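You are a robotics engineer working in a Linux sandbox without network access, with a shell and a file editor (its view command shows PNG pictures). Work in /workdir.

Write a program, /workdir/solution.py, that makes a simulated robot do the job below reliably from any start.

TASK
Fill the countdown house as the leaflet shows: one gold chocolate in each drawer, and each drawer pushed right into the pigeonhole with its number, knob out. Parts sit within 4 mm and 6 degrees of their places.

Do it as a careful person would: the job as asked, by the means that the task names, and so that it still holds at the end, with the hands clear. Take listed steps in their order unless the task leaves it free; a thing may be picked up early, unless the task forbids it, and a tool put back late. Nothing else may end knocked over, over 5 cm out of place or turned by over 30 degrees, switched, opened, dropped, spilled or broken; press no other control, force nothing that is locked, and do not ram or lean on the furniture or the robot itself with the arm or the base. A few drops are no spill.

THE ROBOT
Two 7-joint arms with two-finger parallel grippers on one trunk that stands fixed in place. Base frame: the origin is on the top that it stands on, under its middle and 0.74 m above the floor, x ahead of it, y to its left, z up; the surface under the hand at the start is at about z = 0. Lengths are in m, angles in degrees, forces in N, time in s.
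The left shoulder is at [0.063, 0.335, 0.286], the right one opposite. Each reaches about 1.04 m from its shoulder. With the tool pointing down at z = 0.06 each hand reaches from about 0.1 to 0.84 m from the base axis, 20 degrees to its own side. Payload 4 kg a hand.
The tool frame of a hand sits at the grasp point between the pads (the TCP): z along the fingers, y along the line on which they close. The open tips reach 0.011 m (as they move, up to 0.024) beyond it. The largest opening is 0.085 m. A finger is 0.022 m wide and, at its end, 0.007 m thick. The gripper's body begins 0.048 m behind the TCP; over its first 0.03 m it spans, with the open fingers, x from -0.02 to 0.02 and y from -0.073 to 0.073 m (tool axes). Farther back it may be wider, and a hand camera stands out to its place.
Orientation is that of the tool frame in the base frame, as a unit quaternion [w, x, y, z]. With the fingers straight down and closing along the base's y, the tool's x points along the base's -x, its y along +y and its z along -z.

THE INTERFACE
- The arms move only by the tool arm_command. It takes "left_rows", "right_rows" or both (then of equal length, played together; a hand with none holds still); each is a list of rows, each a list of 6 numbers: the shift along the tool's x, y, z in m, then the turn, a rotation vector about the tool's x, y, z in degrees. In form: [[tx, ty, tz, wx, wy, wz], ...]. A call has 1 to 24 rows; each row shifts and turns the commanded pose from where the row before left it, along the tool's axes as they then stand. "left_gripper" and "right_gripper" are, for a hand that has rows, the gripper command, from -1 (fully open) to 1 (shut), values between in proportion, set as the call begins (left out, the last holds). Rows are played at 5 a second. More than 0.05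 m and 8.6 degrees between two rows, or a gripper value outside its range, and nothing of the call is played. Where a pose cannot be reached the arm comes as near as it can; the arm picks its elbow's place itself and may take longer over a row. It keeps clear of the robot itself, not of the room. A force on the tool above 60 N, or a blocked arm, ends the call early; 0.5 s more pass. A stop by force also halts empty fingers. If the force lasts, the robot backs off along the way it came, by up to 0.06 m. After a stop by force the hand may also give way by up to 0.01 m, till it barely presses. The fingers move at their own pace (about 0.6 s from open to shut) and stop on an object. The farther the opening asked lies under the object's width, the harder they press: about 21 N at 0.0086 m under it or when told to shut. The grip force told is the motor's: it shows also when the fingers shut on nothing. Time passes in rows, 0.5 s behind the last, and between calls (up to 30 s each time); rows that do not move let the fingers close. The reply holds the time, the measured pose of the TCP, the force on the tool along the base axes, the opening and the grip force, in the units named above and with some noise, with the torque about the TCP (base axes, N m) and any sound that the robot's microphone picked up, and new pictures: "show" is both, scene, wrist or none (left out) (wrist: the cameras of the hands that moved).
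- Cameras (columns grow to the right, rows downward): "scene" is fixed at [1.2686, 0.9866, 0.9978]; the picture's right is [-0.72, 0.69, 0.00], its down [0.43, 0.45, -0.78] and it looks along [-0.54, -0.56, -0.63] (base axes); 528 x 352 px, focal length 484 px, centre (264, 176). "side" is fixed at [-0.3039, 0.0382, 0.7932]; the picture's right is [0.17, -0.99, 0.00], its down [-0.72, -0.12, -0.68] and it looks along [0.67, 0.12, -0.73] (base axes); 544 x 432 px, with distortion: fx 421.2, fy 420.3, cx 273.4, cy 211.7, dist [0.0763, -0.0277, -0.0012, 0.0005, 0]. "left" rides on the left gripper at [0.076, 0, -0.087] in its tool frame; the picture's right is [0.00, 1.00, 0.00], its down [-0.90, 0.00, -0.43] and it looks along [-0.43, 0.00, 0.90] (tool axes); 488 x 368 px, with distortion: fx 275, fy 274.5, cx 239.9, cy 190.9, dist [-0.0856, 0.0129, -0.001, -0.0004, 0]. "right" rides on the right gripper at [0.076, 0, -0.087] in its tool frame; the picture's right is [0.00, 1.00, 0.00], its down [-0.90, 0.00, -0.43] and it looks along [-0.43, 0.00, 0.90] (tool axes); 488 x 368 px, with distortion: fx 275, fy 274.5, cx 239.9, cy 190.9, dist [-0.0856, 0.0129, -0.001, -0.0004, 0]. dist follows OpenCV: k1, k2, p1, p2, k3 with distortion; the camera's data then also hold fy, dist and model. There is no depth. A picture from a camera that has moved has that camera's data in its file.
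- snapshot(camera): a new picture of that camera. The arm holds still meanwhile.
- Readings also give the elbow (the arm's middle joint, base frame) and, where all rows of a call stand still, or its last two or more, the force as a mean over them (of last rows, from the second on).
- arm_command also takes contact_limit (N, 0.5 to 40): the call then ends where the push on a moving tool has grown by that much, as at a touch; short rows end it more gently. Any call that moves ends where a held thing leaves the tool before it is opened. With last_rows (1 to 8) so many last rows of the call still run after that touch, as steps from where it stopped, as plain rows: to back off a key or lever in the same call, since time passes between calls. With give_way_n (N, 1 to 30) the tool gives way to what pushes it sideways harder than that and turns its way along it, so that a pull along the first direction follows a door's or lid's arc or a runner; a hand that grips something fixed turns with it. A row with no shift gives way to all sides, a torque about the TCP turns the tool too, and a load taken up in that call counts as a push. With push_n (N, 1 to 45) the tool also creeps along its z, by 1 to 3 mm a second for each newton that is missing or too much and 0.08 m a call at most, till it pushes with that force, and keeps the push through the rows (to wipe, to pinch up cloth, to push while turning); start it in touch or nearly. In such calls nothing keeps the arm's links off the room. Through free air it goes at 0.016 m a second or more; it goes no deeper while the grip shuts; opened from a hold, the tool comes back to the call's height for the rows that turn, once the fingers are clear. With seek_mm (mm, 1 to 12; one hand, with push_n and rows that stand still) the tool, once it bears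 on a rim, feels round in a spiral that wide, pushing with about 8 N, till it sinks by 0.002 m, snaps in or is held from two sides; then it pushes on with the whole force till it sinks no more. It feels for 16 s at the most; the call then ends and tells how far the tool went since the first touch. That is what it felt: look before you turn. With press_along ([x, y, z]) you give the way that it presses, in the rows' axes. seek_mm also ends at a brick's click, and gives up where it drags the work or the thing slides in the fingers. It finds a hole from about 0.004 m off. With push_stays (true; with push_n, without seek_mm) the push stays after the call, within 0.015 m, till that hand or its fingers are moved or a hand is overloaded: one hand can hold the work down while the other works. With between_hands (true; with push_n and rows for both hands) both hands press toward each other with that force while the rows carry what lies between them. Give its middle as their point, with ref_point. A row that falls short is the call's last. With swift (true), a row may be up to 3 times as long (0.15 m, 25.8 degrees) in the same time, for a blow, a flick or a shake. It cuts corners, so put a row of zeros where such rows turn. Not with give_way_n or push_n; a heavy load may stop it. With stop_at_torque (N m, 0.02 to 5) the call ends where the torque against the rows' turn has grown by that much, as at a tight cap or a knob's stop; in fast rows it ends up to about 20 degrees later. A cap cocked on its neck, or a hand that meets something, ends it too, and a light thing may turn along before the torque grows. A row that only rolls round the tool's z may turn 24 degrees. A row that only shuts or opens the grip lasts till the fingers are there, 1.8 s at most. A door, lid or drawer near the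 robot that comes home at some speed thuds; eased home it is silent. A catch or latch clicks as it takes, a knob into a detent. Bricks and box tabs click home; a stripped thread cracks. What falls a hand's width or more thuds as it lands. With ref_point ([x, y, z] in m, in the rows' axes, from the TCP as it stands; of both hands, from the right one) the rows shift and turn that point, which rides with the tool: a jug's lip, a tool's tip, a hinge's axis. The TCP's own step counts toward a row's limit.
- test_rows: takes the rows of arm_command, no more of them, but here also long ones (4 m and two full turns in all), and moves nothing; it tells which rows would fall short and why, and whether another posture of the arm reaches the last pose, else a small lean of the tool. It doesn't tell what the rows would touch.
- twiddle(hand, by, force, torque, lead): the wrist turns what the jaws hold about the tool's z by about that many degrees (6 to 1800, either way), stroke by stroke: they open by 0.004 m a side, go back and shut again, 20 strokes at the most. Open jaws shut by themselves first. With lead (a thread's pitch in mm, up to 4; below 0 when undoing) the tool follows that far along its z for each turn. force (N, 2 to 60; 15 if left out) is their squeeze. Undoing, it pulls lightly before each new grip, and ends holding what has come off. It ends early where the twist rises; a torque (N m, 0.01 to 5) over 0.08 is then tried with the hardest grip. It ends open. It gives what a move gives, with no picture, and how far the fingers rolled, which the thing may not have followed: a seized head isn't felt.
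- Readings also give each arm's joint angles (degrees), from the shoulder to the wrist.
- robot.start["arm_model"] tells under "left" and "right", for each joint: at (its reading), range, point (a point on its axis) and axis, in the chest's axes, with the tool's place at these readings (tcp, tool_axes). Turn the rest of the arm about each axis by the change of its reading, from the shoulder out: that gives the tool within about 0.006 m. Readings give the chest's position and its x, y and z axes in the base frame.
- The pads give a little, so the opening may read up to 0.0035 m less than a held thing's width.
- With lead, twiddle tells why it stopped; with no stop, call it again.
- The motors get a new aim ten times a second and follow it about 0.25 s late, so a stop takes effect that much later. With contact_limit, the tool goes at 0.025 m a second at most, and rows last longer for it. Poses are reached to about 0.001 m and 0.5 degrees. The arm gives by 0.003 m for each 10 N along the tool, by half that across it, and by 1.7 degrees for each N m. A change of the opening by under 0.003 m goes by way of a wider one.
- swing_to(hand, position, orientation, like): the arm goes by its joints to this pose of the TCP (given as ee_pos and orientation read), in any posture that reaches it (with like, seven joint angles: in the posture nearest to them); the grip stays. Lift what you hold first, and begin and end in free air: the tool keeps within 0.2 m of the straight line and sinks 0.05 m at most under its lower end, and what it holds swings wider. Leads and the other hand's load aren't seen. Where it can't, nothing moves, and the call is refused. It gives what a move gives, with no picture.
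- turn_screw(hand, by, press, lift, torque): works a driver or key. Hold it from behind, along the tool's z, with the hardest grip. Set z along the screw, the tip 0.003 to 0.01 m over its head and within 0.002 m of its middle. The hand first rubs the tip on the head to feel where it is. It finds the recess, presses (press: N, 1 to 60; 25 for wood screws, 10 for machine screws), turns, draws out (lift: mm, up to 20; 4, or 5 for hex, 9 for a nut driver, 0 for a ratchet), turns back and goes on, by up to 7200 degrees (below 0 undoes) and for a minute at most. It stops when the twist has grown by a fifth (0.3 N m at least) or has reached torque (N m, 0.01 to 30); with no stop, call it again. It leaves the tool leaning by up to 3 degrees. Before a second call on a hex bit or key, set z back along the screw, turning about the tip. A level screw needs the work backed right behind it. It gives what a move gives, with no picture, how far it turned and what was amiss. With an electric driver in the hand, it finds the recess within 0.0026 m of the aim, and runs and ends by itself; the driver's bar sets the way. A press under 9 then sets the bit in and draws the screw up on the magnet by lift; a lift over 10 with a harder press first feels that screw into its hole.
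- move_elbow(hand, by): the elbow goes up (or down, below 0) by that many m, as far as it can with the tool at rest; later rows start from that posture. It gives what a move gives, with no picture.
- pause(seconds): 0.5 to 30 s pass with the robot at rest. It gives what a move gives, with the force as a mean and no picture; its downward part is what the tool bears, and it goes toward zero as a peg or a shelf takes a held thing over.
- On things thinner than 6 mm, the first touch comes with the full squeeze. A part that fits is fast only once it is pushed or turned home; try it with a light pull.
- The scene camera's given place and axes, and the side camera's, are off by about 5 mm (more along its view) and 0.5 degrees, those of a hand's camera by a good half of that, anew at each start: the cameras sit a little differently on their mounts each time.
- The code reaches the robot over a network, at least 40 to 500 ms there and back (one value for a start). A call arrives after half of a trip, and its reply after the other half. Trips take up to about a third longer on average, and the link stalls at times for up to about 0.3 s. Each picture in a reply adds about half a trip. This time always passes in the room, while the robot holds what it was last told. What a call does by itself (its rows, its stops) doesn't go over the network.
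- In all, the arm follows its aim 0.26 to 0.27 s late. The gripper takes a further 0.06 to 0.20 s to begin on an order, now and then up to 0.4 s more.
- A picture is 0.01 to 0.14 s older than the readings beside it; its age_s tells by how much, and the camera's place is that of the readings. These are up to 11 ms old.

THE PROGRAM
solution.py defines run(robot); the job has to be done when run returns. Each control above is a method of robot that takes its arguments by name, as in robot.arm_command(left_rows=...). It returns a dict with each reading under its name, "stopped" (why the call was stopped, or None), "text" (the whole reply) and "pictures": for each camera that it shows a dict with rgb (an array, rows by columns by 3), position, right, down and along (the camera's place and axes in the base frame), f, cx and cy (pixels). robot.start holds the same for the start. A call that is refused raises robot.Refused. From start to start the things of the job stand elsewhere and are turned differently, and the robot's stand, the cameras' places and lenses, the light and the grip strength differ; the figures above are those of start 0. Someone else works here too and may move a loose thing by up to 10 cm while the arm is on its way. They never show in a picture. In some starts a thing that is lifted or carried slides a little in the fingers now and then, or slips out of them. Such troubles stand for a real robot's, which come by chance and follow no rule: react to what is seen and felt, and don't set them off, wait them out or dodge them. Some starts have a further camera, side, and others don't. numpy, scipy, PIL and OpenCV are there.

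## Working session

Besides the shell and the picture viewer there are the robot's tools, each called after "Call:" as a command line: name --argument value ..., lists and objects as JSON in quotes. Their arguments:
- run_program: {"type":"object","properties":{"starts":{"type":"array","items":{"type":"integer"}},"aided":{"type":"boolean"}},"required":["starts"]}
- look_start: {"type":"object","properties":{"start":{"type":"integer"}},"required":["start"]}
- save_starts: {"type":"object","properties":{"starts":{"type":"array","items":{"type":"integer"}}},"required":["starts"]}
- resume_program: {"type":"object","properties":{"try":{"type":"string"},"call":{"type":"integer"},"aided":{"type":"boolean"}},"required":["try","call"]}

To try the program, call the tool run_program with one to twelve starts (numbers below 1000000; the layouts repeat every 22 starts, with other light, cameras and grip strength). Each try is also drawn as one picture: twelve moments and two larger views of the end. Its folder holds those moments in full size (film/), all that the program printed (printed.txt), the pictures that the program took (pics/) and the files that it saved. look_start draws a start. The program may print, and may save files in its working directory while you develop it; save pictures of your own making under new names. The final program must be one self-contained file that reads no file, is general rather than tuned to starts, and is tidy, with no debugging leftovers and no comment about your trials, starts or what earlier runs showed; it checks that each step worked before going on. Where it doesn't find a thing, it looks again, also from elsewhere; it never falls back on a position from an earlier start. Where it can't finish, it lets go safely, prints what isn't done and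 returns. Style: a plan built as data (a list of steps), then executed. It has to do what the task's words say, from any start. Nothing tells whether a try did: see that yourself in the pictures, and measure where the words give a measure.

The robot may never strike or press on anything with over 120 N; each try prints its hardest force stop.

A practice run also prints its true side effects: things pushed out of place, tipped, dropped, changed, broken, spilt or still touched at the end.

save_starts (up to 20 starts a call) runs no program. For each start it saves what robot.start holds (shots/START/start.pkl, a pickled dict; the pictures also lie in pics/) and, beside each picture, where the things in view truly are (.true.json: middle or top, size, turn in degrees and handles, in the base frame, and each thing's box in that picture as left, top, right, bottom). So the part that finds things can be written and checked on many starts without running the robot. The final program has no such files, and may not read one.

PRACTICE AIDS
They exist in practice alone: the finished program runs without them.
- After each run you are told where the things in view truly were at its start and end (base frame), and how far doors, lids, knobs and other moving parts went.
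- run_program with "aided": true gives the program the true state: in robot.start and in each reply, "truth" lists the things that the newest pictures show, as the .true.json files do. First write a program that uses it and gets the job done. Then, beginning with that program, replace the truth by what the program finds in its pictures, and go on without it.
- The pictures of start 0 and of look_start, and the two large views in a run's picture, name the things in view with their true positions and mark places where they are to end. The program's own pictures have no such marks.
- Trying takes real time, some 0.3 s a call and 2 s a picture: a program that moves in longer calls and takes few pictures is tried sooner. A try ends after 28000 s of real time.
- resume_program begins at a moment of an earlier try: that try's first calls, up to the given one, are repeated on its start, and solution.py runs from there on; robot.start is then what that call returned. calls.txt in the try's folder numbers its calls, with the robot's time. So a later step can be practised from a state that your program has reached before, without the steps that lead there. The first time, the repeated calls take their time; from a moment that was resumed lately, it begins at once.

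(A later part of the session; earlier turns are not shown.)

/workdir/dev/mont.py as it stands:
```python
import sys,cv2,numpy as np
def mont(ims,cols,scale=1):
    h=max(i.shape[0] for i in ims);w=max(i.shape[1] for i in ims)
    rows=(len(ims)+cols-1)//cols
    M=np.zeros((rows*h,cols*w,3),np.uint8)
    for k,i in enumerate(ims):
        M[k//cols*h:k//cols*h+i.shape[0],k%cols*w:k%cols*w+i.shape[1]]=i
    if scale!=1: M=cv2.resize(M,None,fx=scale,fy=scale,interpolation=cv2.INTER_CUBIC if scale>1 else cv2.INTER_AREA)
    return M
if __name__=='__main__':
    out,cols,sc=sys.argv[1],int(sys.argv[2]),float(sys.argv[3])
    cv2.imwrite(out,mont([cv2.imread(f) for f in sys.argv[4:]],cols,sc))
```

View /workdir/dev/a.png

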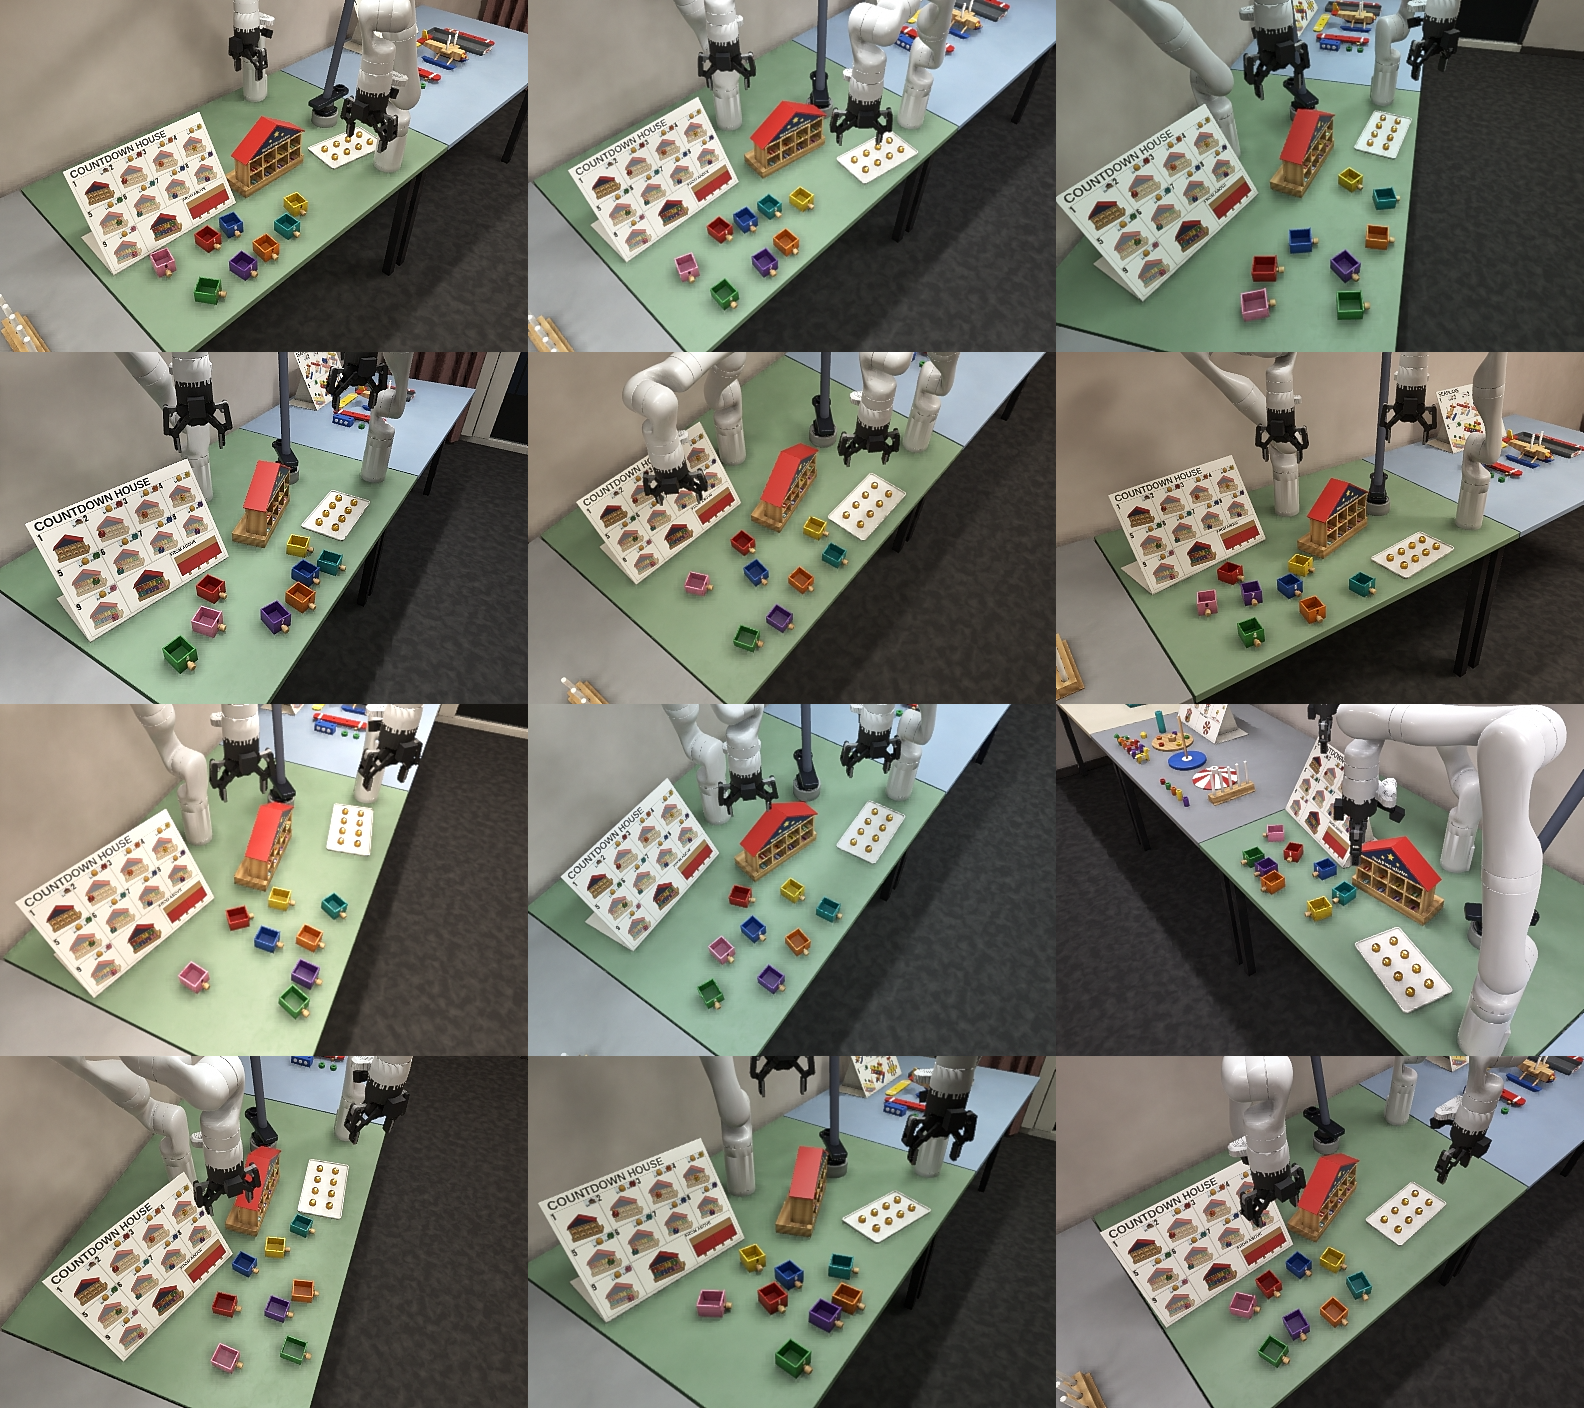

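View /workdir/dev/b.png

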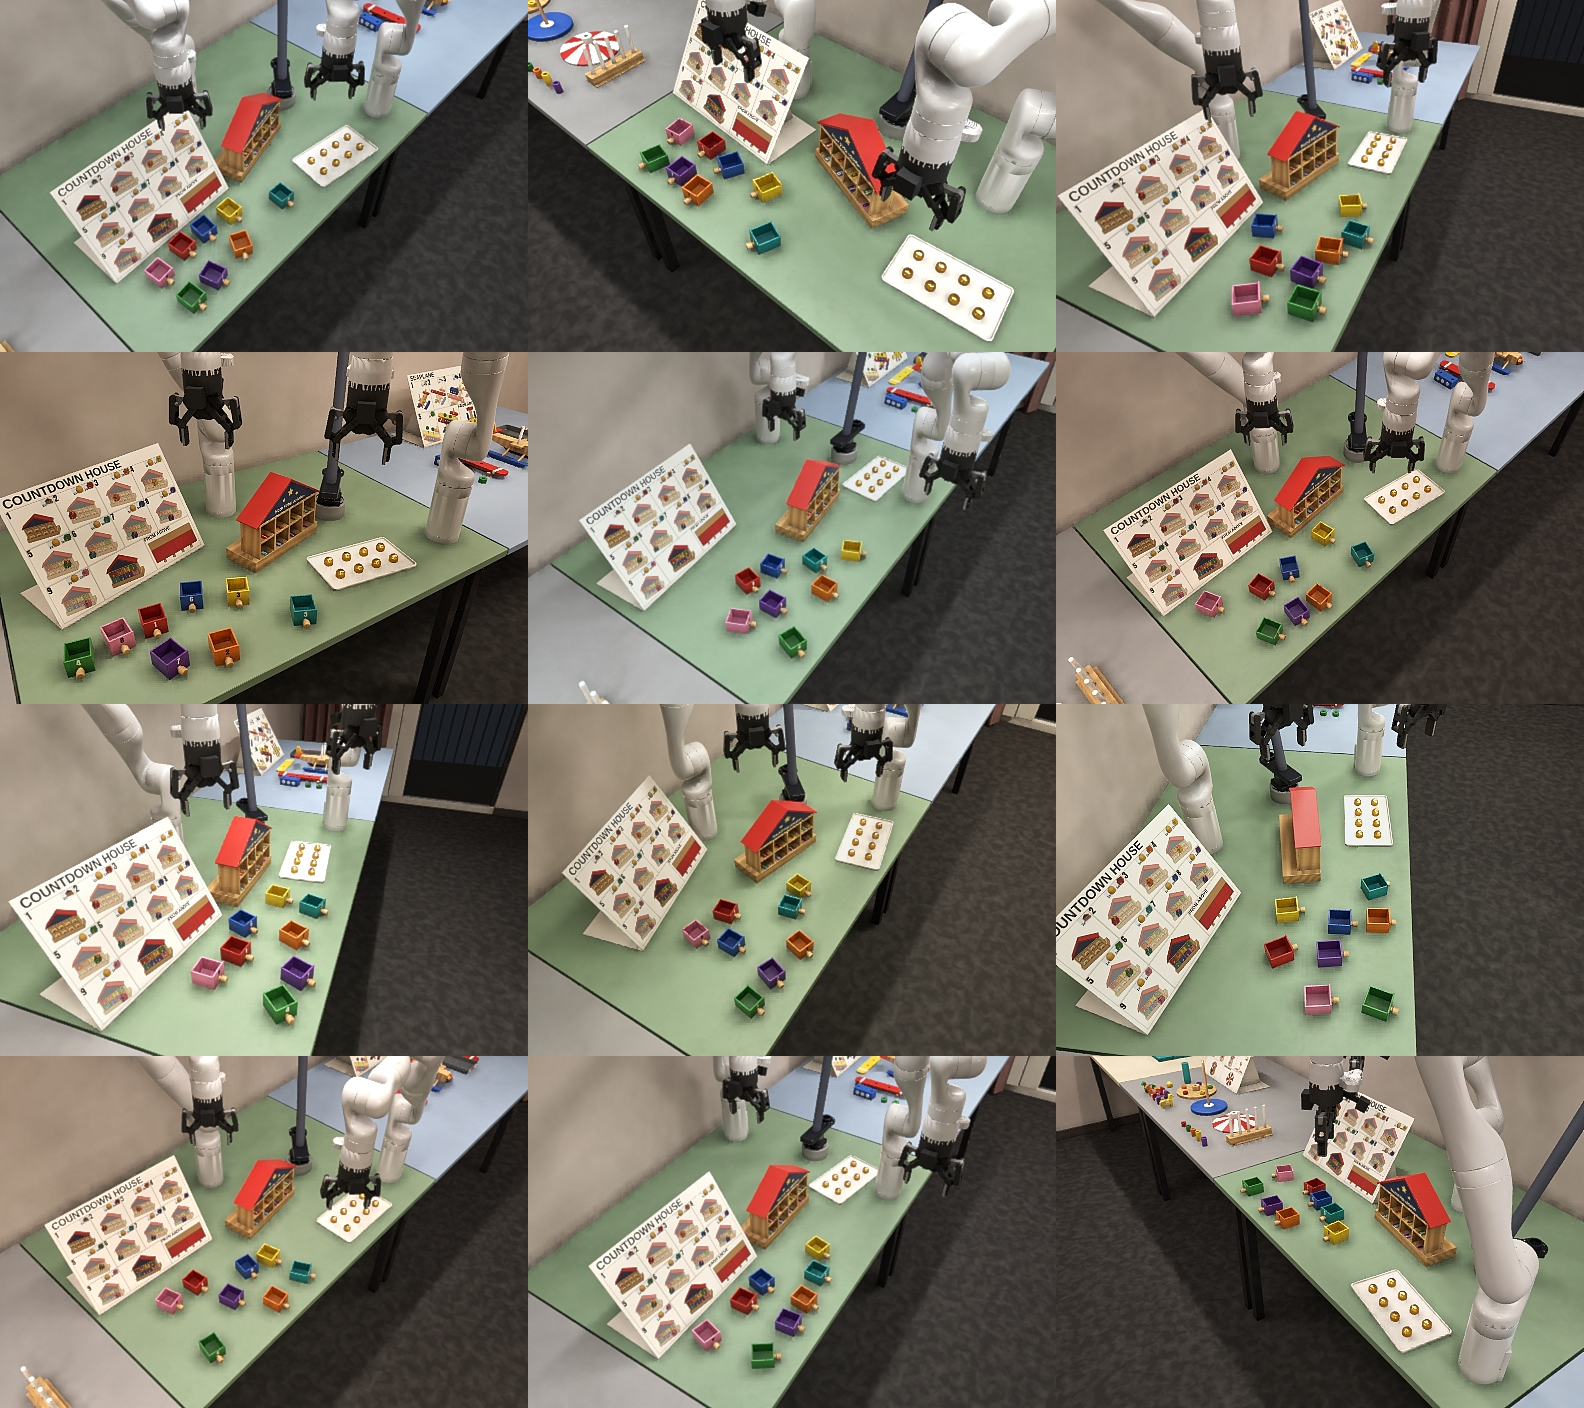

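View /workdir/dev/c.png

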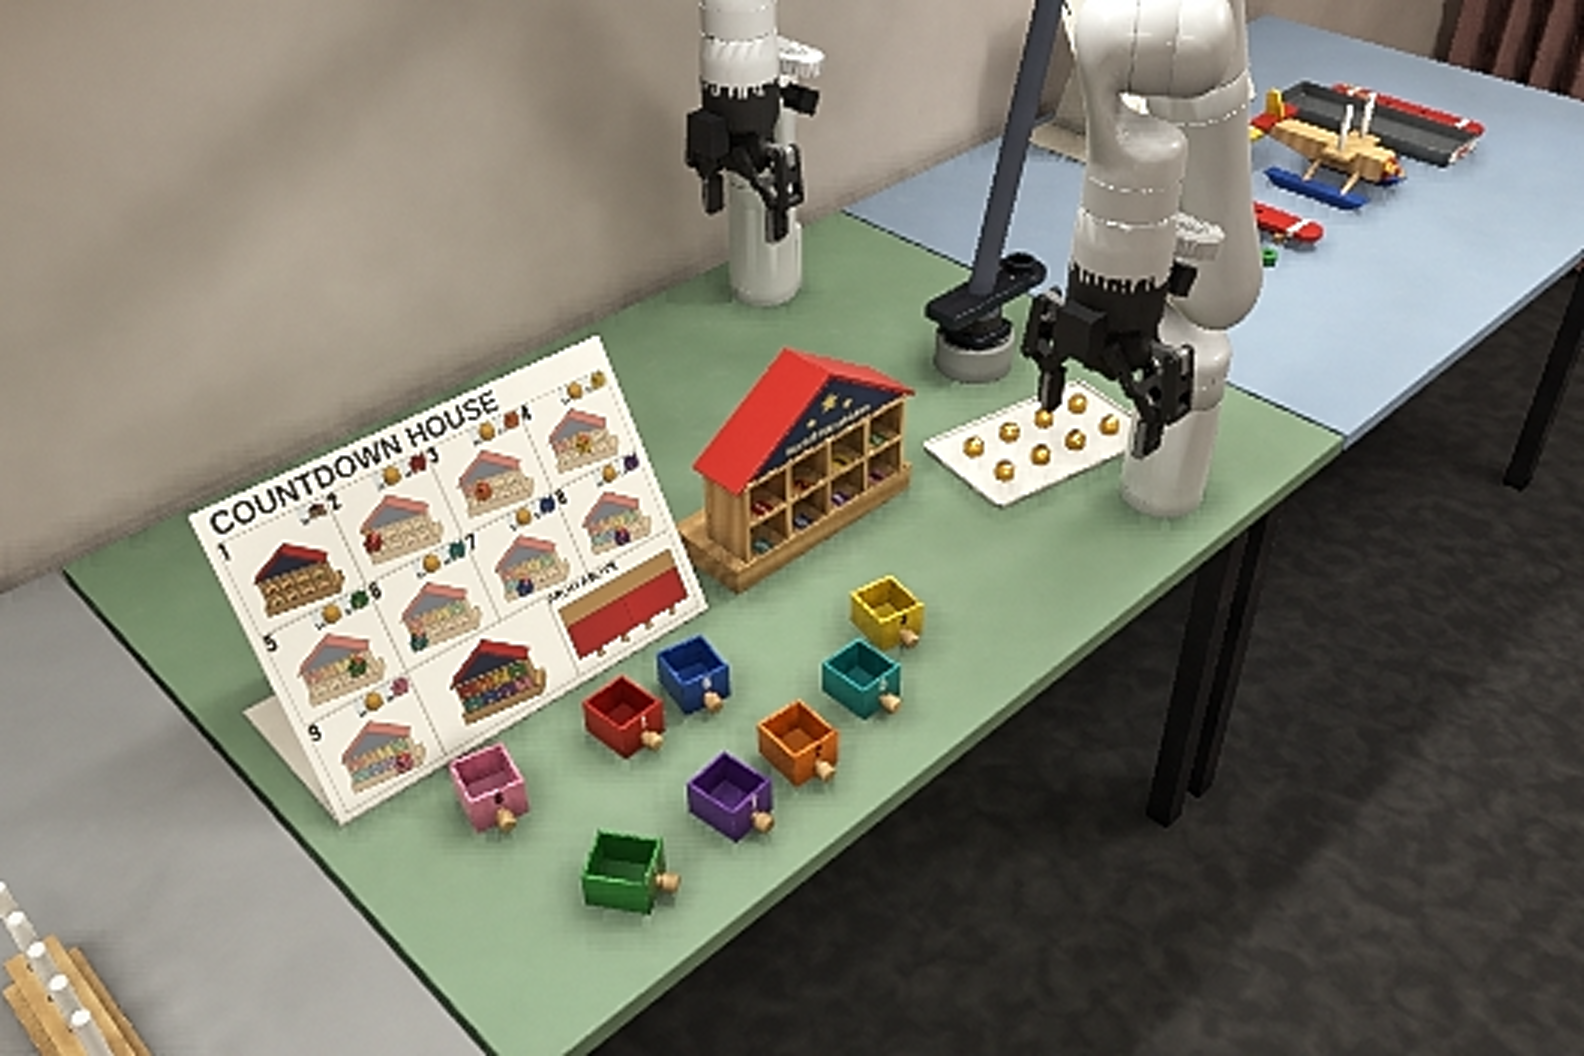

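```bash
cd /workdir; cat > dev/tr.py <<'E'
import json,glob,pickle,numpy as np
def truth(s):
    T={};ch=[]
    for f in glob.glob(f'/workdir/shots/{s}/pics/*.true.json'):
        for t in json.load(open(f))['things']:
            if 'choc' in t['name']:
                if not any(np.allclose(t['centre'],c['centre']) for c in ch): ch.append(t)
            else: T[t['name']]=t
    T['choc']=ch
    return T
E
python3 - <<'E'
import sys;sys.path.insert(0,'dev')
from tr import *
for s in list(range(26))+[44,45]:
    T=truth(s);st=pickle.load(open(f'shots/{s}/start.pkl','rb'))
    h=T['countdown house']
    print(s,'H',h['centre'],h['yaw'],h['size'],'L',st['left_ee_pos'],st['left_orientation'],'R',st['right_ee_pos'],list(st['pictures']), len(T['choc']),np.mean([c['centre'] for c in T['choc']],0).round(3))
    print('    ',' '.join(f"{k[:3]}({v['centre'][0]:.2f},{v['centre'][1]:.2f},{(v['yaw']%360)-180:.0f})" for k,v in sorted(T.items()) if 'drawer' in k),[k for k in T if 'drawer' not in k and k not in('choc','countdown house')])
    print('    ',st['chest position'],st['arm_model']['left']['point'][1],st['left_joint angles'])
E
```

```text
0 H [0.389, 0.072, 0.109] -180.0 [0.268, 0.107, 0.218] L [0.4181, 0.4579, 0.3355] [0.0, 0.0, 1.0, 0.0] R [0.3759, -0.0106, 0.3368] ['scene', 'right', 'left', 'side'] 7 [0.093 0.176 0.015]
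     blu(0.65,0.20,-13) gre(0.83,0.34,35) ora(0.64,0.34,-5) pin(0.87,0.18,-14) pur(0.72,0.34,6) red(0.73,0.20,3) tea(0.53,0.32,0) yel(0.45,0.27,-12) []
     [0.0001, -0.0001, 0.2859] [0.0625, 0.3348, 0.0] [27.7, 13.8, 60.9, 92.0, -12.2, 81.4, -145.7]
1 H [0.224, -0.126, 0.109] 128.0 [0.268, 0.107, 0.218] L [0.5406, 0.055, 0.3466] [0.0, 0.0, 1.0, 0.0] R [0.3696, -0.2734, 0.3901] ['scene', 'right', 'left', 'side'] 7 [0.256 0.178 0.015]
     blu(0.53,-0.24,-53) gre(0.78,-0.28,-49) ora(0.62,-0.12,-48) pin(0.70,-0.39,-66) pur(0.68,-0.18,-53) red(0.57,-0.31,-42) tea(0.48,-0.17,-46) yel(0.45,-0.07,-43) []
     [0.0, -0.0, 0.2858] [0.0621, 0.335, 0.0] [22.5, 35.9, -16.6, 50.1, 9.7, 95.0, 144.7]
2 H [0.249, -0.138, 0.109] 126.0 [0.268, 0.107, 0.218] L [0.4396, 0.1341, 0.3495] [0.0, 0.0, 1.0, 0.0] R [0.3776, -0.2632, 0.3886] ['scene', 'right', 'left', 'side'] 7 [0.255 0.184 0.015]
     blu(0.52,-0.29,-26) gre(0.73,-0.29,-30) ora(0.61,-0.12,-40) pin(0.62,-0.47,-19) pur(0.65,-0.24,-83) red(0.55,-0.41,-31) tea(0.51,-0.01,-24) yel(0.40,-0.06,-76) []
     [0.0001, 0.0001, 0.2858] [0.0606, 0.3353, 0.0] [6.0, 18.4, -30.2, 79.2, 9.1, 84.8, 144.3]
3 H [0.247, -0.14, 0.109] 149.0 [0.268, 0.107, 0.218] L [0.37, 0.0665, 0.4122] [0.0, 0.0, 1.0, -0.001] R [0.4372, -0.3229, 0.3763] ['scene', 'right', 'left', 'side'] 7 [0.28  0.101 0.015]
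     blu(0.54,-0.08,-55) gre(0.72,-0.42,-55) ora(0.62,-0.12,-55) pin(0.65,-0.35,-33) pur(0.67,-0.19,-67) red(0.54,-0.33,-44) tea(0.51,0.00,-39) yel(0.42,-0.06,-30) []
     [0.0002, 0.0002, 0.2858] [0.0634, 0.3342, 0.0] [38.9, 12.9, -1.7, 72.3, 0.3, 94.7, 139.5]
4 H [0.268, -0.162, 0.109] 147.0 [0.268, 0.107, 0.218] L [0.459, 0.0262, 0.3704] [0.0, 0.0, 1.0, 0.0] R [0.5049, -0.442, 0.3295] ['scene', 'right', 'left', 'side'] 7 [0.338 0.098 0.015]
     blu(0.56,-0.27,-55) gre(0.76,-0.30,-26) ora(0.60,-0.14,-48) pin(0.58,-0.44,-19) pur(0.71,-0.21,-40) red(0.45,-0.30,-47) tea(0.52,-0.03,-39) yel(0.41,-0.07,-34) []
     [0.0001, -0.0001, 0.2858] [0.0628, 0.3346, 0.0] [31.6, 27.0, -10.3, 60.0, 4.7, 93.4, 139.5]
5 H [0.222, -0.132, 0.109] 153.0 [0.268, 0.107, 0.218] L [0.3681, 0.0779, 0.4106] [0.0, 0.0, 1.0, 0.0] R [0.3783, -0.2613, 0.3412] ['scene', 'right', 'left', 'side'] 7 [0.307 0.13  0.015]
     blu(0.55,-0.21,-42) gre(0.75,-0.27,-52) ora(0.64,-0.13,-52) pin(0.66,-0.42,-68) pur(0.60,-0.31,-63) red(0.51,-0.40,-20) tea(0.51,-0.01,-34) yel(0.44,-0.20,-19) []
     [-0.0001, -0.0, 0.2857] [0.0633, 0.3343, 0.0] [37.7, 11.6, -1.8, 74.3, 0.4, 94.0, 140.5]
6 H [0.242, -0.154, 0.109] 140.0 [0.268, 0.107, 0.218] L [0.4546, 0.0696, 0.3874] [0.0, 0.0, 1.0, 0.0] R [0.381, -0.2577, 0.3898] ['scene', 'right', 'left', 'side'] 7 [0.223 0.179 0.015]
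     blu(0.55,-0.26,-43) gre(0.74,-0.26,-65) ora(0.59,-0.15,-51) pin(0.60,-0.47,-54) pur(0.69,-0.20,-50) red(0.45,-0.31,-4) tea(0.52,-0.04,-73) yel(0.43,-0.17,-37) []
     [0.0, -0.0001, 0.2858] [0.0621, 0.3349, 0.0] [23.2, 23.3, -17.3, 63.3, 6.8, 94.3, 141.4]
7 H [0.258, -0.152, 0.109] 121.0 [0.268, 0.107, 0.218] L [0.3684, 0.0763, 0.4175] [0.0, 0.0, 1.0, 0.0] R [0.3955, -0.2345, 0.3628] ['scene', 'right', 'left', 'side'] 7 [0.241 0.177 0.015]
     blu(0.56,-0.26,-54) gre(0.73,-0.40,-67) ora(0.62,-0.14,-63) pin(0.61,-0.36,-55) pur(0.72,-0.23,-48) red(0.43,-0.28,-26) tea(0.53,-0.03,-41) yel(0.44,-0.12,-49) []
     [0.0001, -0.0001, 0.286] [0.0637, 0.3339, 0.0] [43.6, 11.7, 5.7, 73.0, -1.2, 95.4, 141.9]
8 H [0.25, -0.147, 0.109] 144.0 [0.268, 0.107, 0.218] L [0.3653, 0.0898, 0.3424] [0.001, 0.0, 1.0, 0.001] R [0.5039, -0.4637, 0.3394] ['scene', 'right', 'left', 'side'] 7 [0.243 0.126 0.015]
     blu(0.48,-0.23,-50) gre(0.73,-0.26,-50) ora(0.64,-0.14,-39) pin(0.69,-0.41,-77) pur(0.67,-0.21,-43) red(0.60,-0.30,-11) tea(0.41,-0.12,-37) yel(0.48,-0.04,-56) []
     [-0.0001, 0.0001, 0.2859] [0.0623, 0.3348, 0.0] [25.7, 11.4, -15.4, 87.6, 3.2, 81.4, 138.6]
9 H [0.227, -0.138, 0.109] 138.0 [0.268, 0.107, 0.218] L [0.4547, 0.0676, 0.4034] [0.0, 0.0, 1.0, 0.0] R [0.4575, -0.2934, 0.3313] ['scene', 'right', 'left', 'side'] 7 [0.284 0.104 0.015]
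     blu(0.45,-0.26,-55) gre(0.74,-0.24,-46) ora(0.60,-0.14,-31) pin(0.69,-0.41,-48) pur(0.62,-0.23,-46) red(0.55,-0.36,-39) tea(0.40,-0.04,-52) yel(0.43,-0.15,-31) []
     [0.0, -0.0001, 0.2861] [0.0623, 0.3349, 0.0] [24.8, 23.6, -15.3, 59.9, 6.1, 97.3, 141.9]
10 H [0.211, -0.152, 0.109] 157.0 [0.268, 0.107, 0.218] L [0.5405, 0.0551, 0.3413] [0.0, 0.0, 1.0, 0.0] R [0.3015, -0.2255, 0.4147] ['scene', 'right', 'left', 'side'] 7 [0.303 0.085 0.015]
     blu(0.52,-0.24,-62) gre(0.76,-0.28,-49) ora(0.62,-0.12,-42) pin(0.57,-0.43,-14) pur(0.66,-0.18,-45) red(0.59,-0.30,-65) tea(0.51,-0.10,-25) yel(0.44,-0.33,-70) []
     [0.0, -0.0, 0.2857] [0.062, 0.335, 0.0] [22.4, 35.9, -16.7, 51.2, 9.7, 94.0, 144.6]
11 H [0.235, -0.214, 0.109] 109.0 [0.268, 0.107, 0.218] L [0.5404, -0.0541, 0.2925] [0.0, 0.0, 1.0, 0.0] R [0.394, -0.488, 0.3338] ['scene', 'right', 'left', 'side'] 7 [ 0.429 -0.032  0.015]
     blu(0.37,-0.42,-81) gre(0.53,-0.62,-73) ora(0.55,-0.44,-85) pin(0.38,-0.61,-55) pur(0.51,-0.54,-100) red(0.37,-0.53,-90) tea(0.53,-0.34,-106) yel(0.42,-0.33,-72) []
     [-0.0, 0.0001, 0.2857] [0.0634, 0.3342, 0.0] [38.7, 45.8, 0.6, 40.1, -0.4, 94.2, 141.7]
12 H [0.228, -0.125, 0.109] 149.0 [0.268, 0.107, 0.218] L [0.3647, 0.0929, 0.3397] [0.0, 0.0, 1.0, 0.0] R [0.4668, -0.2788, 0.3524] ['scene', 'right', 'left', 'side'] 7 [0.283 0.146 0.015]
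     blu(0.55,-0.25,-49) gre(0.75,-0.28,-40) ora(0.60,-0.15,-73) pin(0.68,-0.36,-40) pur(0.69,-0.22,-30) red(0.60,-0.31,-40) tea(0.44,-0.03,-48) yel(0.49,-0.18,-45) []
     [-0.0, 0.0001, 0.2858] [0.0614, 0.3352, 0.0] [14.7, 12.4, -29.0, 88.1, 6.0, 81.1, 135.9]
13 H [0.244, 0.042, 0.109] 69.0 [0.268, 0.107, 0.218] L [0.4732, 0.2673, 0.3195] [0.0, 0.0, 1.0, 0.0] R [0.414, -0.2, 0.3416] ['scene', 'right', 'left', 'side'] 7 [0.361 0.345 0.015]
     blu(0.43,-0.24,-117) gre(0.55,-0.41,-105) ora(0.55,-0.24,-85) pin(0.43,-0.44,-84) pur(0.53,-0.32,-88) red(0.41,-0.33,-92) tea(0.54,-0.02,-113) yel(0.42,-0.12,-110) []
     [-0.0, -0.0001, 0.2858] [0.0579, 0.3349, 0.0] [-23.1, 20.7, -45.3, 85.3, 14.8, 80.2, 157.1]
14 H [0.251, -0.123, 0.109] 124.0 [0.268, 0.107, 0.218] L [0.4525, 0.0817, 0.3574] [0.0, 0.0, 1.0, 0.0] R [0.4281, -0.3356, 0.3216] ['scene', 'right', 'left', 'side'] 7 [0.217 0.166 0.015]
     blu(0.47,-0.28,-26) gre(0.74,-0.26,-40) ora(0.61,-0.16,-32) pin(0.69,-0.37,-11) pur(0.66,-0.23,-47) red(0.60,-0.31,-42) tea(0.58,-0.08,-46) yel(0.47,-0.04,-15) []
     [0.0, -0.0001, 0.2857] [0.0618, 0.3351, 0.0] [19.8, 22.3, -19.7, 70.7, 7.3, 88.2, 141.6]
15 H [0.212, -0.129, 0.109] 152.0 [0.268, 0.107, 0.218] L [0.3685, 0.0765, 0.3443] [0.0, 0.0, 1.0, 0.0] R [0.3947, -0.2365, 0.36] ['scene', 'right', 'left', 'side'] 7 [0.26  0.103 0.015]
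     blu(0.50,-0.26,-69) gre(0.72,-0.41,-57) ora(0.63,-0.14,-57) pin(0.65,-0.36,-41) pur(0.68,-0.23,-30) red(0.59,-0.31,-53) tea(0.49,-0.01,-71) yel(0.46,-0.16,-69) []
     [-0.0002, 0.0002, 0.2858] [0.0623, 0.3348, 0.0] [25.9, 13.0, -17.1, 85.5, 3.8, 82.2, 136.8]
16 H [0.363, 0.083, 0.109] -173.0 [0.268, 0.107, 0.218] L [0.4631, 0.5383, 0.3478] [0.0, 0.001, 1.0, 0.0] R [0.3763, -0.008, 0.2925] ['scene', 'right', 'left', 'side'] 7 [0.061 0.177 0.015]
     blu(0.64,0.15,10) gre(0.82,0.35,-19) ora(0.62,0.32,-1) pin(0.85,0.20,25) pur(0.75,0.24,1) red(0.73,0.13,-16) tea(0.55,0.24,-10) yel(0.45,0.31,24) []
     [0.0001, 0.0, 0.2859] [0.0596, 0.3354, 0.0] [-4.7, 20.9, 34.7, 76.1, -11.7, 86.5, -141.7]
17 H [0.265, -0.183, 0.109] 139.0 [0.268, 0.107, 0.218] L [0.4578, 0.0414, 0.3681] [0.0, 0.0, 1.0, 0.0] R [0.3633, -0.2819, 0.379] ['scene', 'right', 'left', 'side'] 7 [0.229 0.145 0.015]
     blu(0.53,-0.23,-77) gre(0.74,-0.27,-23) ora(0.63,-0.14,-40) pin(0.65,-0.45,-24) pur(0.68,-0.20,-55) red(0.60,-0.30,-33) tea(0.48,-0.01,-65) yel(0.40,-0.12,-38) []
     [-0.0, 0.0001, 0.2858] [0.0627, 0.3346, 0.0] [30.5, 25.4, -9.3, 62.9, 4.0, 92.0, 141.2]
18 H [0.268, -0.166, 0.109] 133.0 [0.268, 0.107, 0.218] L [0.4553, 0.065, 0.3803] [0.0, 0.0, 1.0, 0.0] R [0.446, -0.311, 0.3379] ['scene', 'right', 'left', 'side'] 7 [0.266 0.077 0.015]
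     blu(0.49,-0.25,-64) gre(0.77,-0.28,-87) ora(0.59,-0.15,-66) pin(0.62,-0.39,-47) pur(0.71,-0.21,-64) red(0.58,-0.30,-53) tea(0.51,-0.04,-59) yel(0.42,-0.11,-50) []
     [0.0002, -0.0, 0.2858] [0.0623, 0.3349, 0.0] [25.1, 23.5, -14.6, 64.1, 5.8, 93.1, 141.7]
19 H [0.229, -0.112, 0.109] 121.0 [0.268, 0.107, 0.218] L [0.3646, 0.0928, 0.3693] [0.0, 0.0, 1.0, 0.0] R [0.332, -0.1771, 0.4222] ['scene', 'right', 'left', 'side'] 7 [0.25  0.189 0.015]
     blu(0.56,-0.30,-47) gre(0.75,-0.29,-55) ora(0.61,-0.13,-62) pin(0.51,-0.40,-58) pur(0.68,-0.22,-66) red(0.45,-0.30,-35) tea(0.47,-0.12,-34) yel(0.41,-0.08,-56) []
     [0.0002, 0.0001, 0.2857] [0.0619, 0.335, 0.0] [21.0, 11.1, -21.0, 83.4, 4.0, 86.2, 138.1]
20 H [0.254, -0.126, 0.109] 148.0 [0.268, 0.107, 0.218] L [0.4529, 0.0794, 0.3856] [0.0, 0.0, 1.0, 0.0] R [0.3211, -0.1957, 0.3994] ['scene', 'right', 'left', 'side'] 7 [0.288 0.124 0.015]
     blu(0.55,-0.20,-42) gre(0.77,-0.28,-60) ora(0.61,-0.13,-41) pin(0.68,-0.38,-36) pur(0.61,-0.28,-34) red(0.53,-0.37,-14) tea(0.52,-0.05,-18) yel(0.44,-0.29,-31) []
     [-0.0002, -0.0001, 0.2858] [0.0618, 0.3351, 0.0] [19.5, 22.7, -21.5, 65.1, 8.2, 93.5, 141.0]
21 H [0.229, -0.151, 0.109] 142.0 [0.268, 0.107, 0.218] L [0.5401, 0.0584, 0.3223] [0.0, 0.0, 1.0, 0.0] R [0.3572, -0.2896, 0.3982] ['scene', 'right', 'left', 'side'] 7 [0.269 0.164 0.015]
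     blu(0.50,-0.20,-56) gre(0.77,-0.30,-57) ora(0.62,-0.12,-35) pin(0.61,-0.42,-30) pur(0.60,-0.25,-33) red(0.55,-0.35,-38) tea(0.52,-0.04,-19) yel(0.45,-0.13,-33) []
     [-0.0002, -0.0001, 0.2855] [0.0618, 0.3351, 0.0] [19.6, 36.0, -21.3, 55.4, 12.3, 90.5, 143.0]
22 H [0.389, 0.072, 0.109] -180.0 [0.268, 0.107, 0.218] L [0.4164, 0.5291, 0.3633] [0.0, 0.0, 1.0, 0.0] R [0.3756, -0.0246, 0.3556] ['scene', 'right', 'left', 'side'] 7 [0.093 0.176 0.015]
     blu(0.65,0.20,-13) gre(0.83,0.34,35) ora(0.64,0.34,-5) pin(0.87,0.18,-14) pur(0.72,0.34,6) red(0.73,0.20,3) tea(0.53,0.32,0) yel(0.45,0.27,-12) []
     [0.0001, 0.0001, 0.2857] [0.0596, 0.3354, 0.0] [-4.1, 13.8, 33.6, 82.1, -7.6, 86.4, -142.6]
23 H [0.224, -0.126, 0.109] 128.0 [0.268, 0.107, 0.218] L [0.4564, 0.0551, 0.376] [0.0, 0.0, 1.0, 0.0] R [0.4364, -0.3241, 0.3774] ['scene', 'right', 'left', 'side'] 7 [0.256 0.178 0.015]
     blu(0.53,-0.24,-53) gre(0.78,-0.28,-49) ora(0.62,-0.12,-48) pin(0.70,-0.39,-66) pur(0.68,-0.18,-53) red(0.57,-0.31,-42) tea(0.48,-0.17,-46) yel(0.45,-0.07,-43) []
     [-0.0, -0.0001, 0.2858] [0.0622, 0.3349, 0.0] [23.9, 24.8, -18.7, 63.3, 7.8, 93.0, 139.4]
24 H [0.249, -0.138, 0.109] 126.0 [0.268, 0.107, 0.218] L [0.5381, 0.0753, 0.3265] [0.0, 0.0, 1.0, 0.0] R [0.4665, -0.2793, 0.3246] ['scene', 'right', 'left', 'side'] 7 [0.255 0.184 0.015]
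     blu(0.52,-0.29,-26) gre(0.73,-0.29,-30) ora(0.61,-0.12,-40) pin(0.62,-0.47,-19) pur(0.65,-0.24,-83) red(0.55,-0.41,-31) tea(0.51,-0.01,-24) yel(0.40,-0.06,-76) []
     [0.0001, -0.0002, 0.2859] [0.0615, 0.3352, 0.0] [16.4, 34.8, -24.5, 57.3, 13.7, 90.4, 143.2]
25 H [0.247, -0.14, 0.109] 149.0 [0.268, 0.107, 0.218] L [0.5393, 0.0664, 0.3461] [0.0, 0.0, 1.0, 0.0] R [0.2973, -0.2309, 0.4144] ['scene', 'right', 'left', 'side'] 7 [0.28  0.101 0.015]
     blu(0.54,-0.08,-55) gre(0.72,-0.42,-55) ora(0.62,-0.12,-55) pin(0.65,-0.35,-33) pur(0.67,-0.19,-67) red(0.54,-0.33,-44) tea(0.51,0.00,-39) yel(0.42,-0.06,-30) []
     [0.0002, -0.0002, 0.2859] [0.0618, 0.335, 0.0] [20.0, 35.1, -19.5, 52.2, 11.1, 94.2, 144.6]
44 H [0.389, 0.072, 0.109] -180.0 [0.268, 0.107, 0.218] L [0.4467, 0.4403, 0.3857] [0.001, 0.001, 1.0, 0.001] R [0.4589, -0.0279, 0.3637] ['scene', 'right', 'left', 'side'] 7 [0.093 0.176 0.015]
     blu(0.65,0.20,-13) gre(0.83,0.34,35) ora(0.64,0.34,-5) pin(0.87,0.18,-14) pur(0.72,0.34,6) red(0.73,0.20,3) tea(0.53,0.32,0) yel(0.45,0.27,-12) []
     [0.0002, 0.0, 0.2856] [0.0629, 0.3345, 0.0] [32.6, 19.7, 71.1, 80.1, -18.6, 93.1, -143.6]
45 H [0.224, -0.126, 0.109] 128.0 [0.268, 0.107, 0.218] L [0.3615, 0.1044, 0.4223] [0.0, 0.0, 1.0, 0.0] R [0.4621, -0.2865, 0.3492] ['scene', 'right', 'left', 'side'] 7 [0.256 0.178 0.015]
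     blu(0.53,-0.24,-53) gre(0.78,-0.28,-49) ora(0.62,-0.12,-48) pin(0.70,-0.39,-66) pur(0.68,-0.18,-53) red(0.57,-0.31,-42) tea(0.48,-0.17,-46) yel(0.45,-0.07,-43) []
     [0.0, 0.0001, 0.286] [0.0623, 0.3348, 0.0] [25.8, 9.3, -13.5, 75.4, 2.2, 95.5, 141.1]
```

```bash
cd /workdir; cat > dev/top.py <<'E'
import sys,pickle,cv2,numpy as np
sys.path.insert(0,'/workdir/dev')
from mont import mont
def proj(c,P):
    d=P-np.array(c['position']);x=d@np.array(c['right']);y=d@np.array(c['down']);z=d@np.array(c['along'])
    x=x/z;y=y/z
    k=c.get('dist')
    if k is not None:
        r2=x*x+y*y;f=1+k[0]*r2+k[1]*r2*r2+k[4]*r2**3
        x,y=x*f+2*k[2]*x*y+k[3]*(r2+2*x*x),y*f+k[2]*(r2+2*y*y)+2*k[3]*x*y
    return np.stack([c['f']*x+c['cx'],c.get('fy',c['f'])*y+c['cy']],-1)
def top(c,res=0.003,z=0):
    xs=np.arange(1.1,-0.2,-res);ys=np.arange(0.7,-0.85,-res)
    Y,X=np.meshgrid(ys,xs)
    uv=proj(c,np.stack([X,Y,X*0+z],-1)).astype(np.float32)
    im=cv2.remap(c['rgb'][...,::-1].copy(),uv[...,0],uv[...,1],cv2.INTER_LINEAR)
    for p in [(0,0),(0.063,0.335),(0.063,-0.335)]:
        q=(int((0.7-p[1])/res),int((1.1-p[0])/res));cv2.circle(im,q,4,(0,0,255),-1)
        if p[1]: cv2.circle(im,q,int(0.73/res),(0,0,255),1)
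    return im
if __name__=='__main__':
    ims=[]
    for s in sys.argv[2:]:
        st=pickle.load(open(f'/workdir/shots/{s}/start.pkl','rb'))
        im=top(st['pictures']['scene']);cv2.putText(im,s,(5,20),0,0.7,(255,255,255),2);ims.append(im)
    cv2.imwrite(sys.argv[1],mont(ims,3))
E
python3 dev/top.py dev/a.png 0 1 4 10 11 13 16 18 20; python3 dev/mont.py dev/b.png 3 1 shots/{1,11,13}/pics/000_side.png shots/{1,11,13}/pics/000_left.png shots/{1,11,13}/pics/000_right.png
python3 - <<'E'
import pickle,numpy as np
for s in list(range(26))+[44,45]:
    st=pickle.load(open(f'/workdir/shots/{s}/start.pkl','rb'))
    P=st['pictures']
    print(s,[(k,p['rgb'].shape[:2],p['f']) for k,p in P.items()],P['scene']['position'],P['side']['position'],P['left']['cx'],P['left']['cy'],P['left']['dist'])
E
```

```text
0 [('scene', (352, 528), 483.6), ('right', (368, 488), 275.0), ('left', (368, 488), 275.0), ('side', (432, 544), 421.2)] [1.2686 0.9866 0.9978] [-0.3039  0.0382  0.7932] 239.9 190.9 [-0.0856  0.0129 -0.001  -0.0004  0.    ]
1 [('scene', (352, 528), 483.6), ('right', (368, 488), 275.0), ('left', (368, 488), 275.0), ('side', (432, 544), 475.2)] [ 1.4182 -0.1266  1.1431] [0.2271 0.6991 0.7744] 239.9 190.9 [-0.0856  0.0129 -0.001  -0.0004  0.    ]
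2 [('scene', (352, 528), 384.9), ('right', (368, 488), 275.0), ('left', (368, 488), 275.0), ('side', (432, 544), 489.2)] [ 1.0708 -0.583   0.8313] [-0.1089  0.2843  0.9825] 239.9 190.9 [-0.0856  0.0129 -0.001  -0.0004  0.    ]
3 [('scene', (352, 528), 395.0), ('right', (368, 488), 275.0), ('left', (368, 488), 275.0), ('side', (432, 544), 581.5)] [ 1.2703 -0.354   0.7658] [0.4445 0.9949 0.962 ] 239.9 190.9 [-0.0856  0.0129 -0.001  -0.0004  0.    ]
4 [('scene', (352, 528), 483.6), ('right', (368, 488), 275.0), ('left', (368, 488), 275.0), ('side', (432, 544), 510.3)] [ 1.2664 -0.2453  1.2608] [0.0084 0.2039 0.9817] 239.9 190.9 [-0.0856  0.0129 -0.001  -0.0004  0.    ]
5 [('scene', (352, 528), 483.6), ('right', (368, 488), 275.0), ('left', (368, 488), 275.0), ('side', (432, 544), 581.5)] [1.6248 0.0407 0.8502] [0.8826 0.0753 1.4579] 239.9 190.9 [-0.0856  0.0129 -0.001  -0.0004  0.    ]
6 [('scene', (352, 528), 396.2), ('right', (368, 488), 275.0), ('left', (368, 488), 275.0), ('side', (432, 544), 581.5)] [ 1.0996 -0.4769  0.9407] [ 1.6996 -0.8166  1.2817] 239.9 190.9 [-0.0856  0.0129 -0.001  -0.0004  0.    ]
7 [('scene', (352, 528), 483.6), ('right', (368, 488), 275.0), ('left', (368, 488), 275.0), ('side', (432, 544), 424.7)] [ 1.2532 -0.2796  1.2575] [0.368  0.5052 0.9826] 239.9 190.9 [-0.0856  0.0129 -0.001  -0.0004  0.    ]
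8 [('scene', (352, 528), 483.6), ('right', (368, 488), 275.0), ('left', (368, 488), 275.0), ('side', (432, 544), 486.0)] [0.324  0.982  0.9879] [ 1.1628 -0.2352  0.9086] 239.9 190.9 [-0.0856  0.0129 -0.001  -0.0004  0.    ]
9 [('scene', (352, 528), 375.9), ('right', (368, 488), 275.0), ('left', (368, 488), 275.0), ('side', (432, 544), 581.5)] [ 0.9759 -0.4473  0.9902] [0.6972 0.9855 0.9349] 239.9 190.9 [-0.0856  0.0129 -0.001  -0.0004  0.    ]
10 [('scene', (352, 528), 425.1), ('right', (368, 488), 275.0), ('left', (368, 488), 275.0), ('side', (432, 544), 581.5)] [ 1.2737 -0.3834  0.777 ] [0.4199 0.9887 0.9727] 239.9 190.9 [-0.0856  0.0129 -0.001  -0.0004  0.    ]
11 [('scene', (352, 528), 380.7), ('right', (368, 488), 275.0), ('left', (368, 488), 275.0), ('side', (432, 544), 581.5)] [ 0.8631 -0.7603  0.9465] [1.209  0.3536 1.0097] 239.9 190.9 [-0.0856  0.0129 -0.001  -0.0004  0.    ]
12 [('scene', (352, 528), 483.6), ('right', (368, 488), 275.0), ('left', (368, 488), 275.0), ('side', (432, 544), 464.8)] [ 1.291  -0.1292  1.15  ] [0.2236 0.6387 0.7131] 239.9 190.9 [-0.0856  0.0129 -0.001  -0.0004  0.    ]
13 [('scene', (352, 528), 479.7), ('right', (368, 488), 275.0), ('left', (368, 488), 275.0), ('side', (432, 544), 468.8)] [0.9711 0.4291 0.9467] [ 0.7537 -0.8083  0.7932] 239.9 190.9 [-0.0856  0.0129 -0.001  -0.0004  0.    ]
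14 [('scene', (352, 528), 396.0), ('right', (368, 488), 275.0), ('left', (368, 488), 275.0), ('side', (432, 544), 560.1)] [ 1.2439 -0.4199  0.6898] [0.1986 0.7752 0.6896] 239.9 190.9 [-0.0856  0.0129 -0.001  -0.0004  0.    ]
15 [('scene', (352, 528), 445.7), ('right', (368, 488), 275.0), ('left', (368, 488), 275.0), ('side', (432, 544), 581.5)] [1.2405 0.0731 0.6968] [1.4818 0.1289 1.5284] 239.9 190.9 [-0.0856  0.0129 -0.001  -0.0004  0.    ]
16 [('scene', (352, 528), 483.6), ('right', (368, 488), 275.0), ('left', (368, 488), 275.0), ('side', (432, 544), 442.5)] [1.405  0.7716 1.0604] [-0.3943  0.1635  0.8491] 239.9 190.9 [-0.0856  0.0129 -0.001  -0.0004  0.    ]
17 [('scene', (352, 528), 483.6), ('right', (368, 488), 275.0), ('left', (368, 488), 275.0), ('side', (432, 544), 485.8)] [ 1.347  -0.1434  1.223 ] [-0.0163  0.1939  1.0156] 239.9 190.9 [-0.0856  0.0129 -0.001  -0.0004  0.    ]
18 [('scene', (352, 528), 392.2), ('right', (368, 488), 275.0), ('left', (368, 488), 275.0), ('side', (432, 544), 579.7)] [ 1.2338 -0.5524  0.6764] [0.6534 0.7382 0.6765] 239.9 190.9 [-0.0856  0.0129 -0.001  -0.0004  0.    ]
19 [('scene', (352, 528), 473.7), ('right', (368, 488), 275.0), ('left', (368, 488), 275.0), ('side', (432, 544), 566.8)] [ 1.3206 -0.3277  1.0794] [ 0.7849 -0.7303  1.2494] 239.9 190.9 [-0.0856  0.0129 -0.001  -0.0004  0.    ]
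20 [('scene', (352, 528), 422.1), ('right', (368, 488), 275.0), ('left', (368, 488), 275.0), ('side', (432, 544), 581.5)] [ 1.0201 -0.6409  0.8739] [-0.2813  0.133   0.8707] 239.9 190.9 [-0.0856  0.0129 -0.001  -0.0004  0.    ]
21 [('scene', (352, 528), 483.6), ('right', (368, 488), 275.0), ('left', (368, 488), 275.0), ('side', (432, 544), 508.3)] [ 1.4207 -0.2018  1.1837] [-0.1132  0.2719  0.9333] 239.9 190.9 [-0.0856  0.0129 -0.001  -0.0004  0.    ]
22 [('scene', (352, 528), 483.6), ('right', (368, 488), 275.0), ('left', (368, 488), 275.0), ('side', (432, 544), 398.4)] [1.3454 0.728  1.0904] [-0.1883  0.2311  0.9583] 239.9 190.9 [-0.0856  0.0129 -0.001  -0.0004  0.    ]
23 [('scene', (352, 528), 483.6), ('right', (368, 488), 275.0), ('left', (368, 488), 275.0), ('side', (432, 544), 432.9)] [0.2772 1.0691 0.8792] [ 1.2121 -0.2195  0.8313] 239.9 190.9 [-0.0856  0.0129 -0.001  -0.0004  0.    ]
24 [('scene', (352, 528), 381.8), ('right', (368, 488), 275.0), ('left', (368, 488), 275.0), ('side', (432, 544), 537.7)] [ 1.0857 -0.4512  0.9075] [-0.2382  0.2354  0.9074] 239.9 190.9 [-0.0856  0.0129 -0.001  -0.0004  0.    ]
25 [('scene', (352, 528), 389.9), ('right', (368, 488), 275.0), ('left', (368, 488), 275.0), ('side', (432, 544), 535.6)] [ 1.2494 -0.3646  0.7889] [-0.2718 -0.1263  0.7887] 239.9 190.9 [-0.0856  0.0129 -0.001  -0.0004  0.    ]
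44 [('scene', (352, 528), 429.0), ('right', (368, 488), 275.0), ('left', (368, 488), 275.0), ('side', (432, 544), 581.5)] [0.4647 0.0687 1.1751] [1.3453 0.7083 1.099 ] 239.9 190.9 [-0.0856  0.0129 -0.001  -0.0004  0.    ]
45 [('scene', (352, 528), 483.6), ('right', (368, 488), 275.0), ('left', (368, 488), 275.0), ('side', (432, 544), 581.5)] [0.3685 0.8907 1.1333] [ 1.2384 -0.2753  1.2765] 239.9 190.9 [-0.0856  0.0129 -0.001  -0.0004  0.    ]
```

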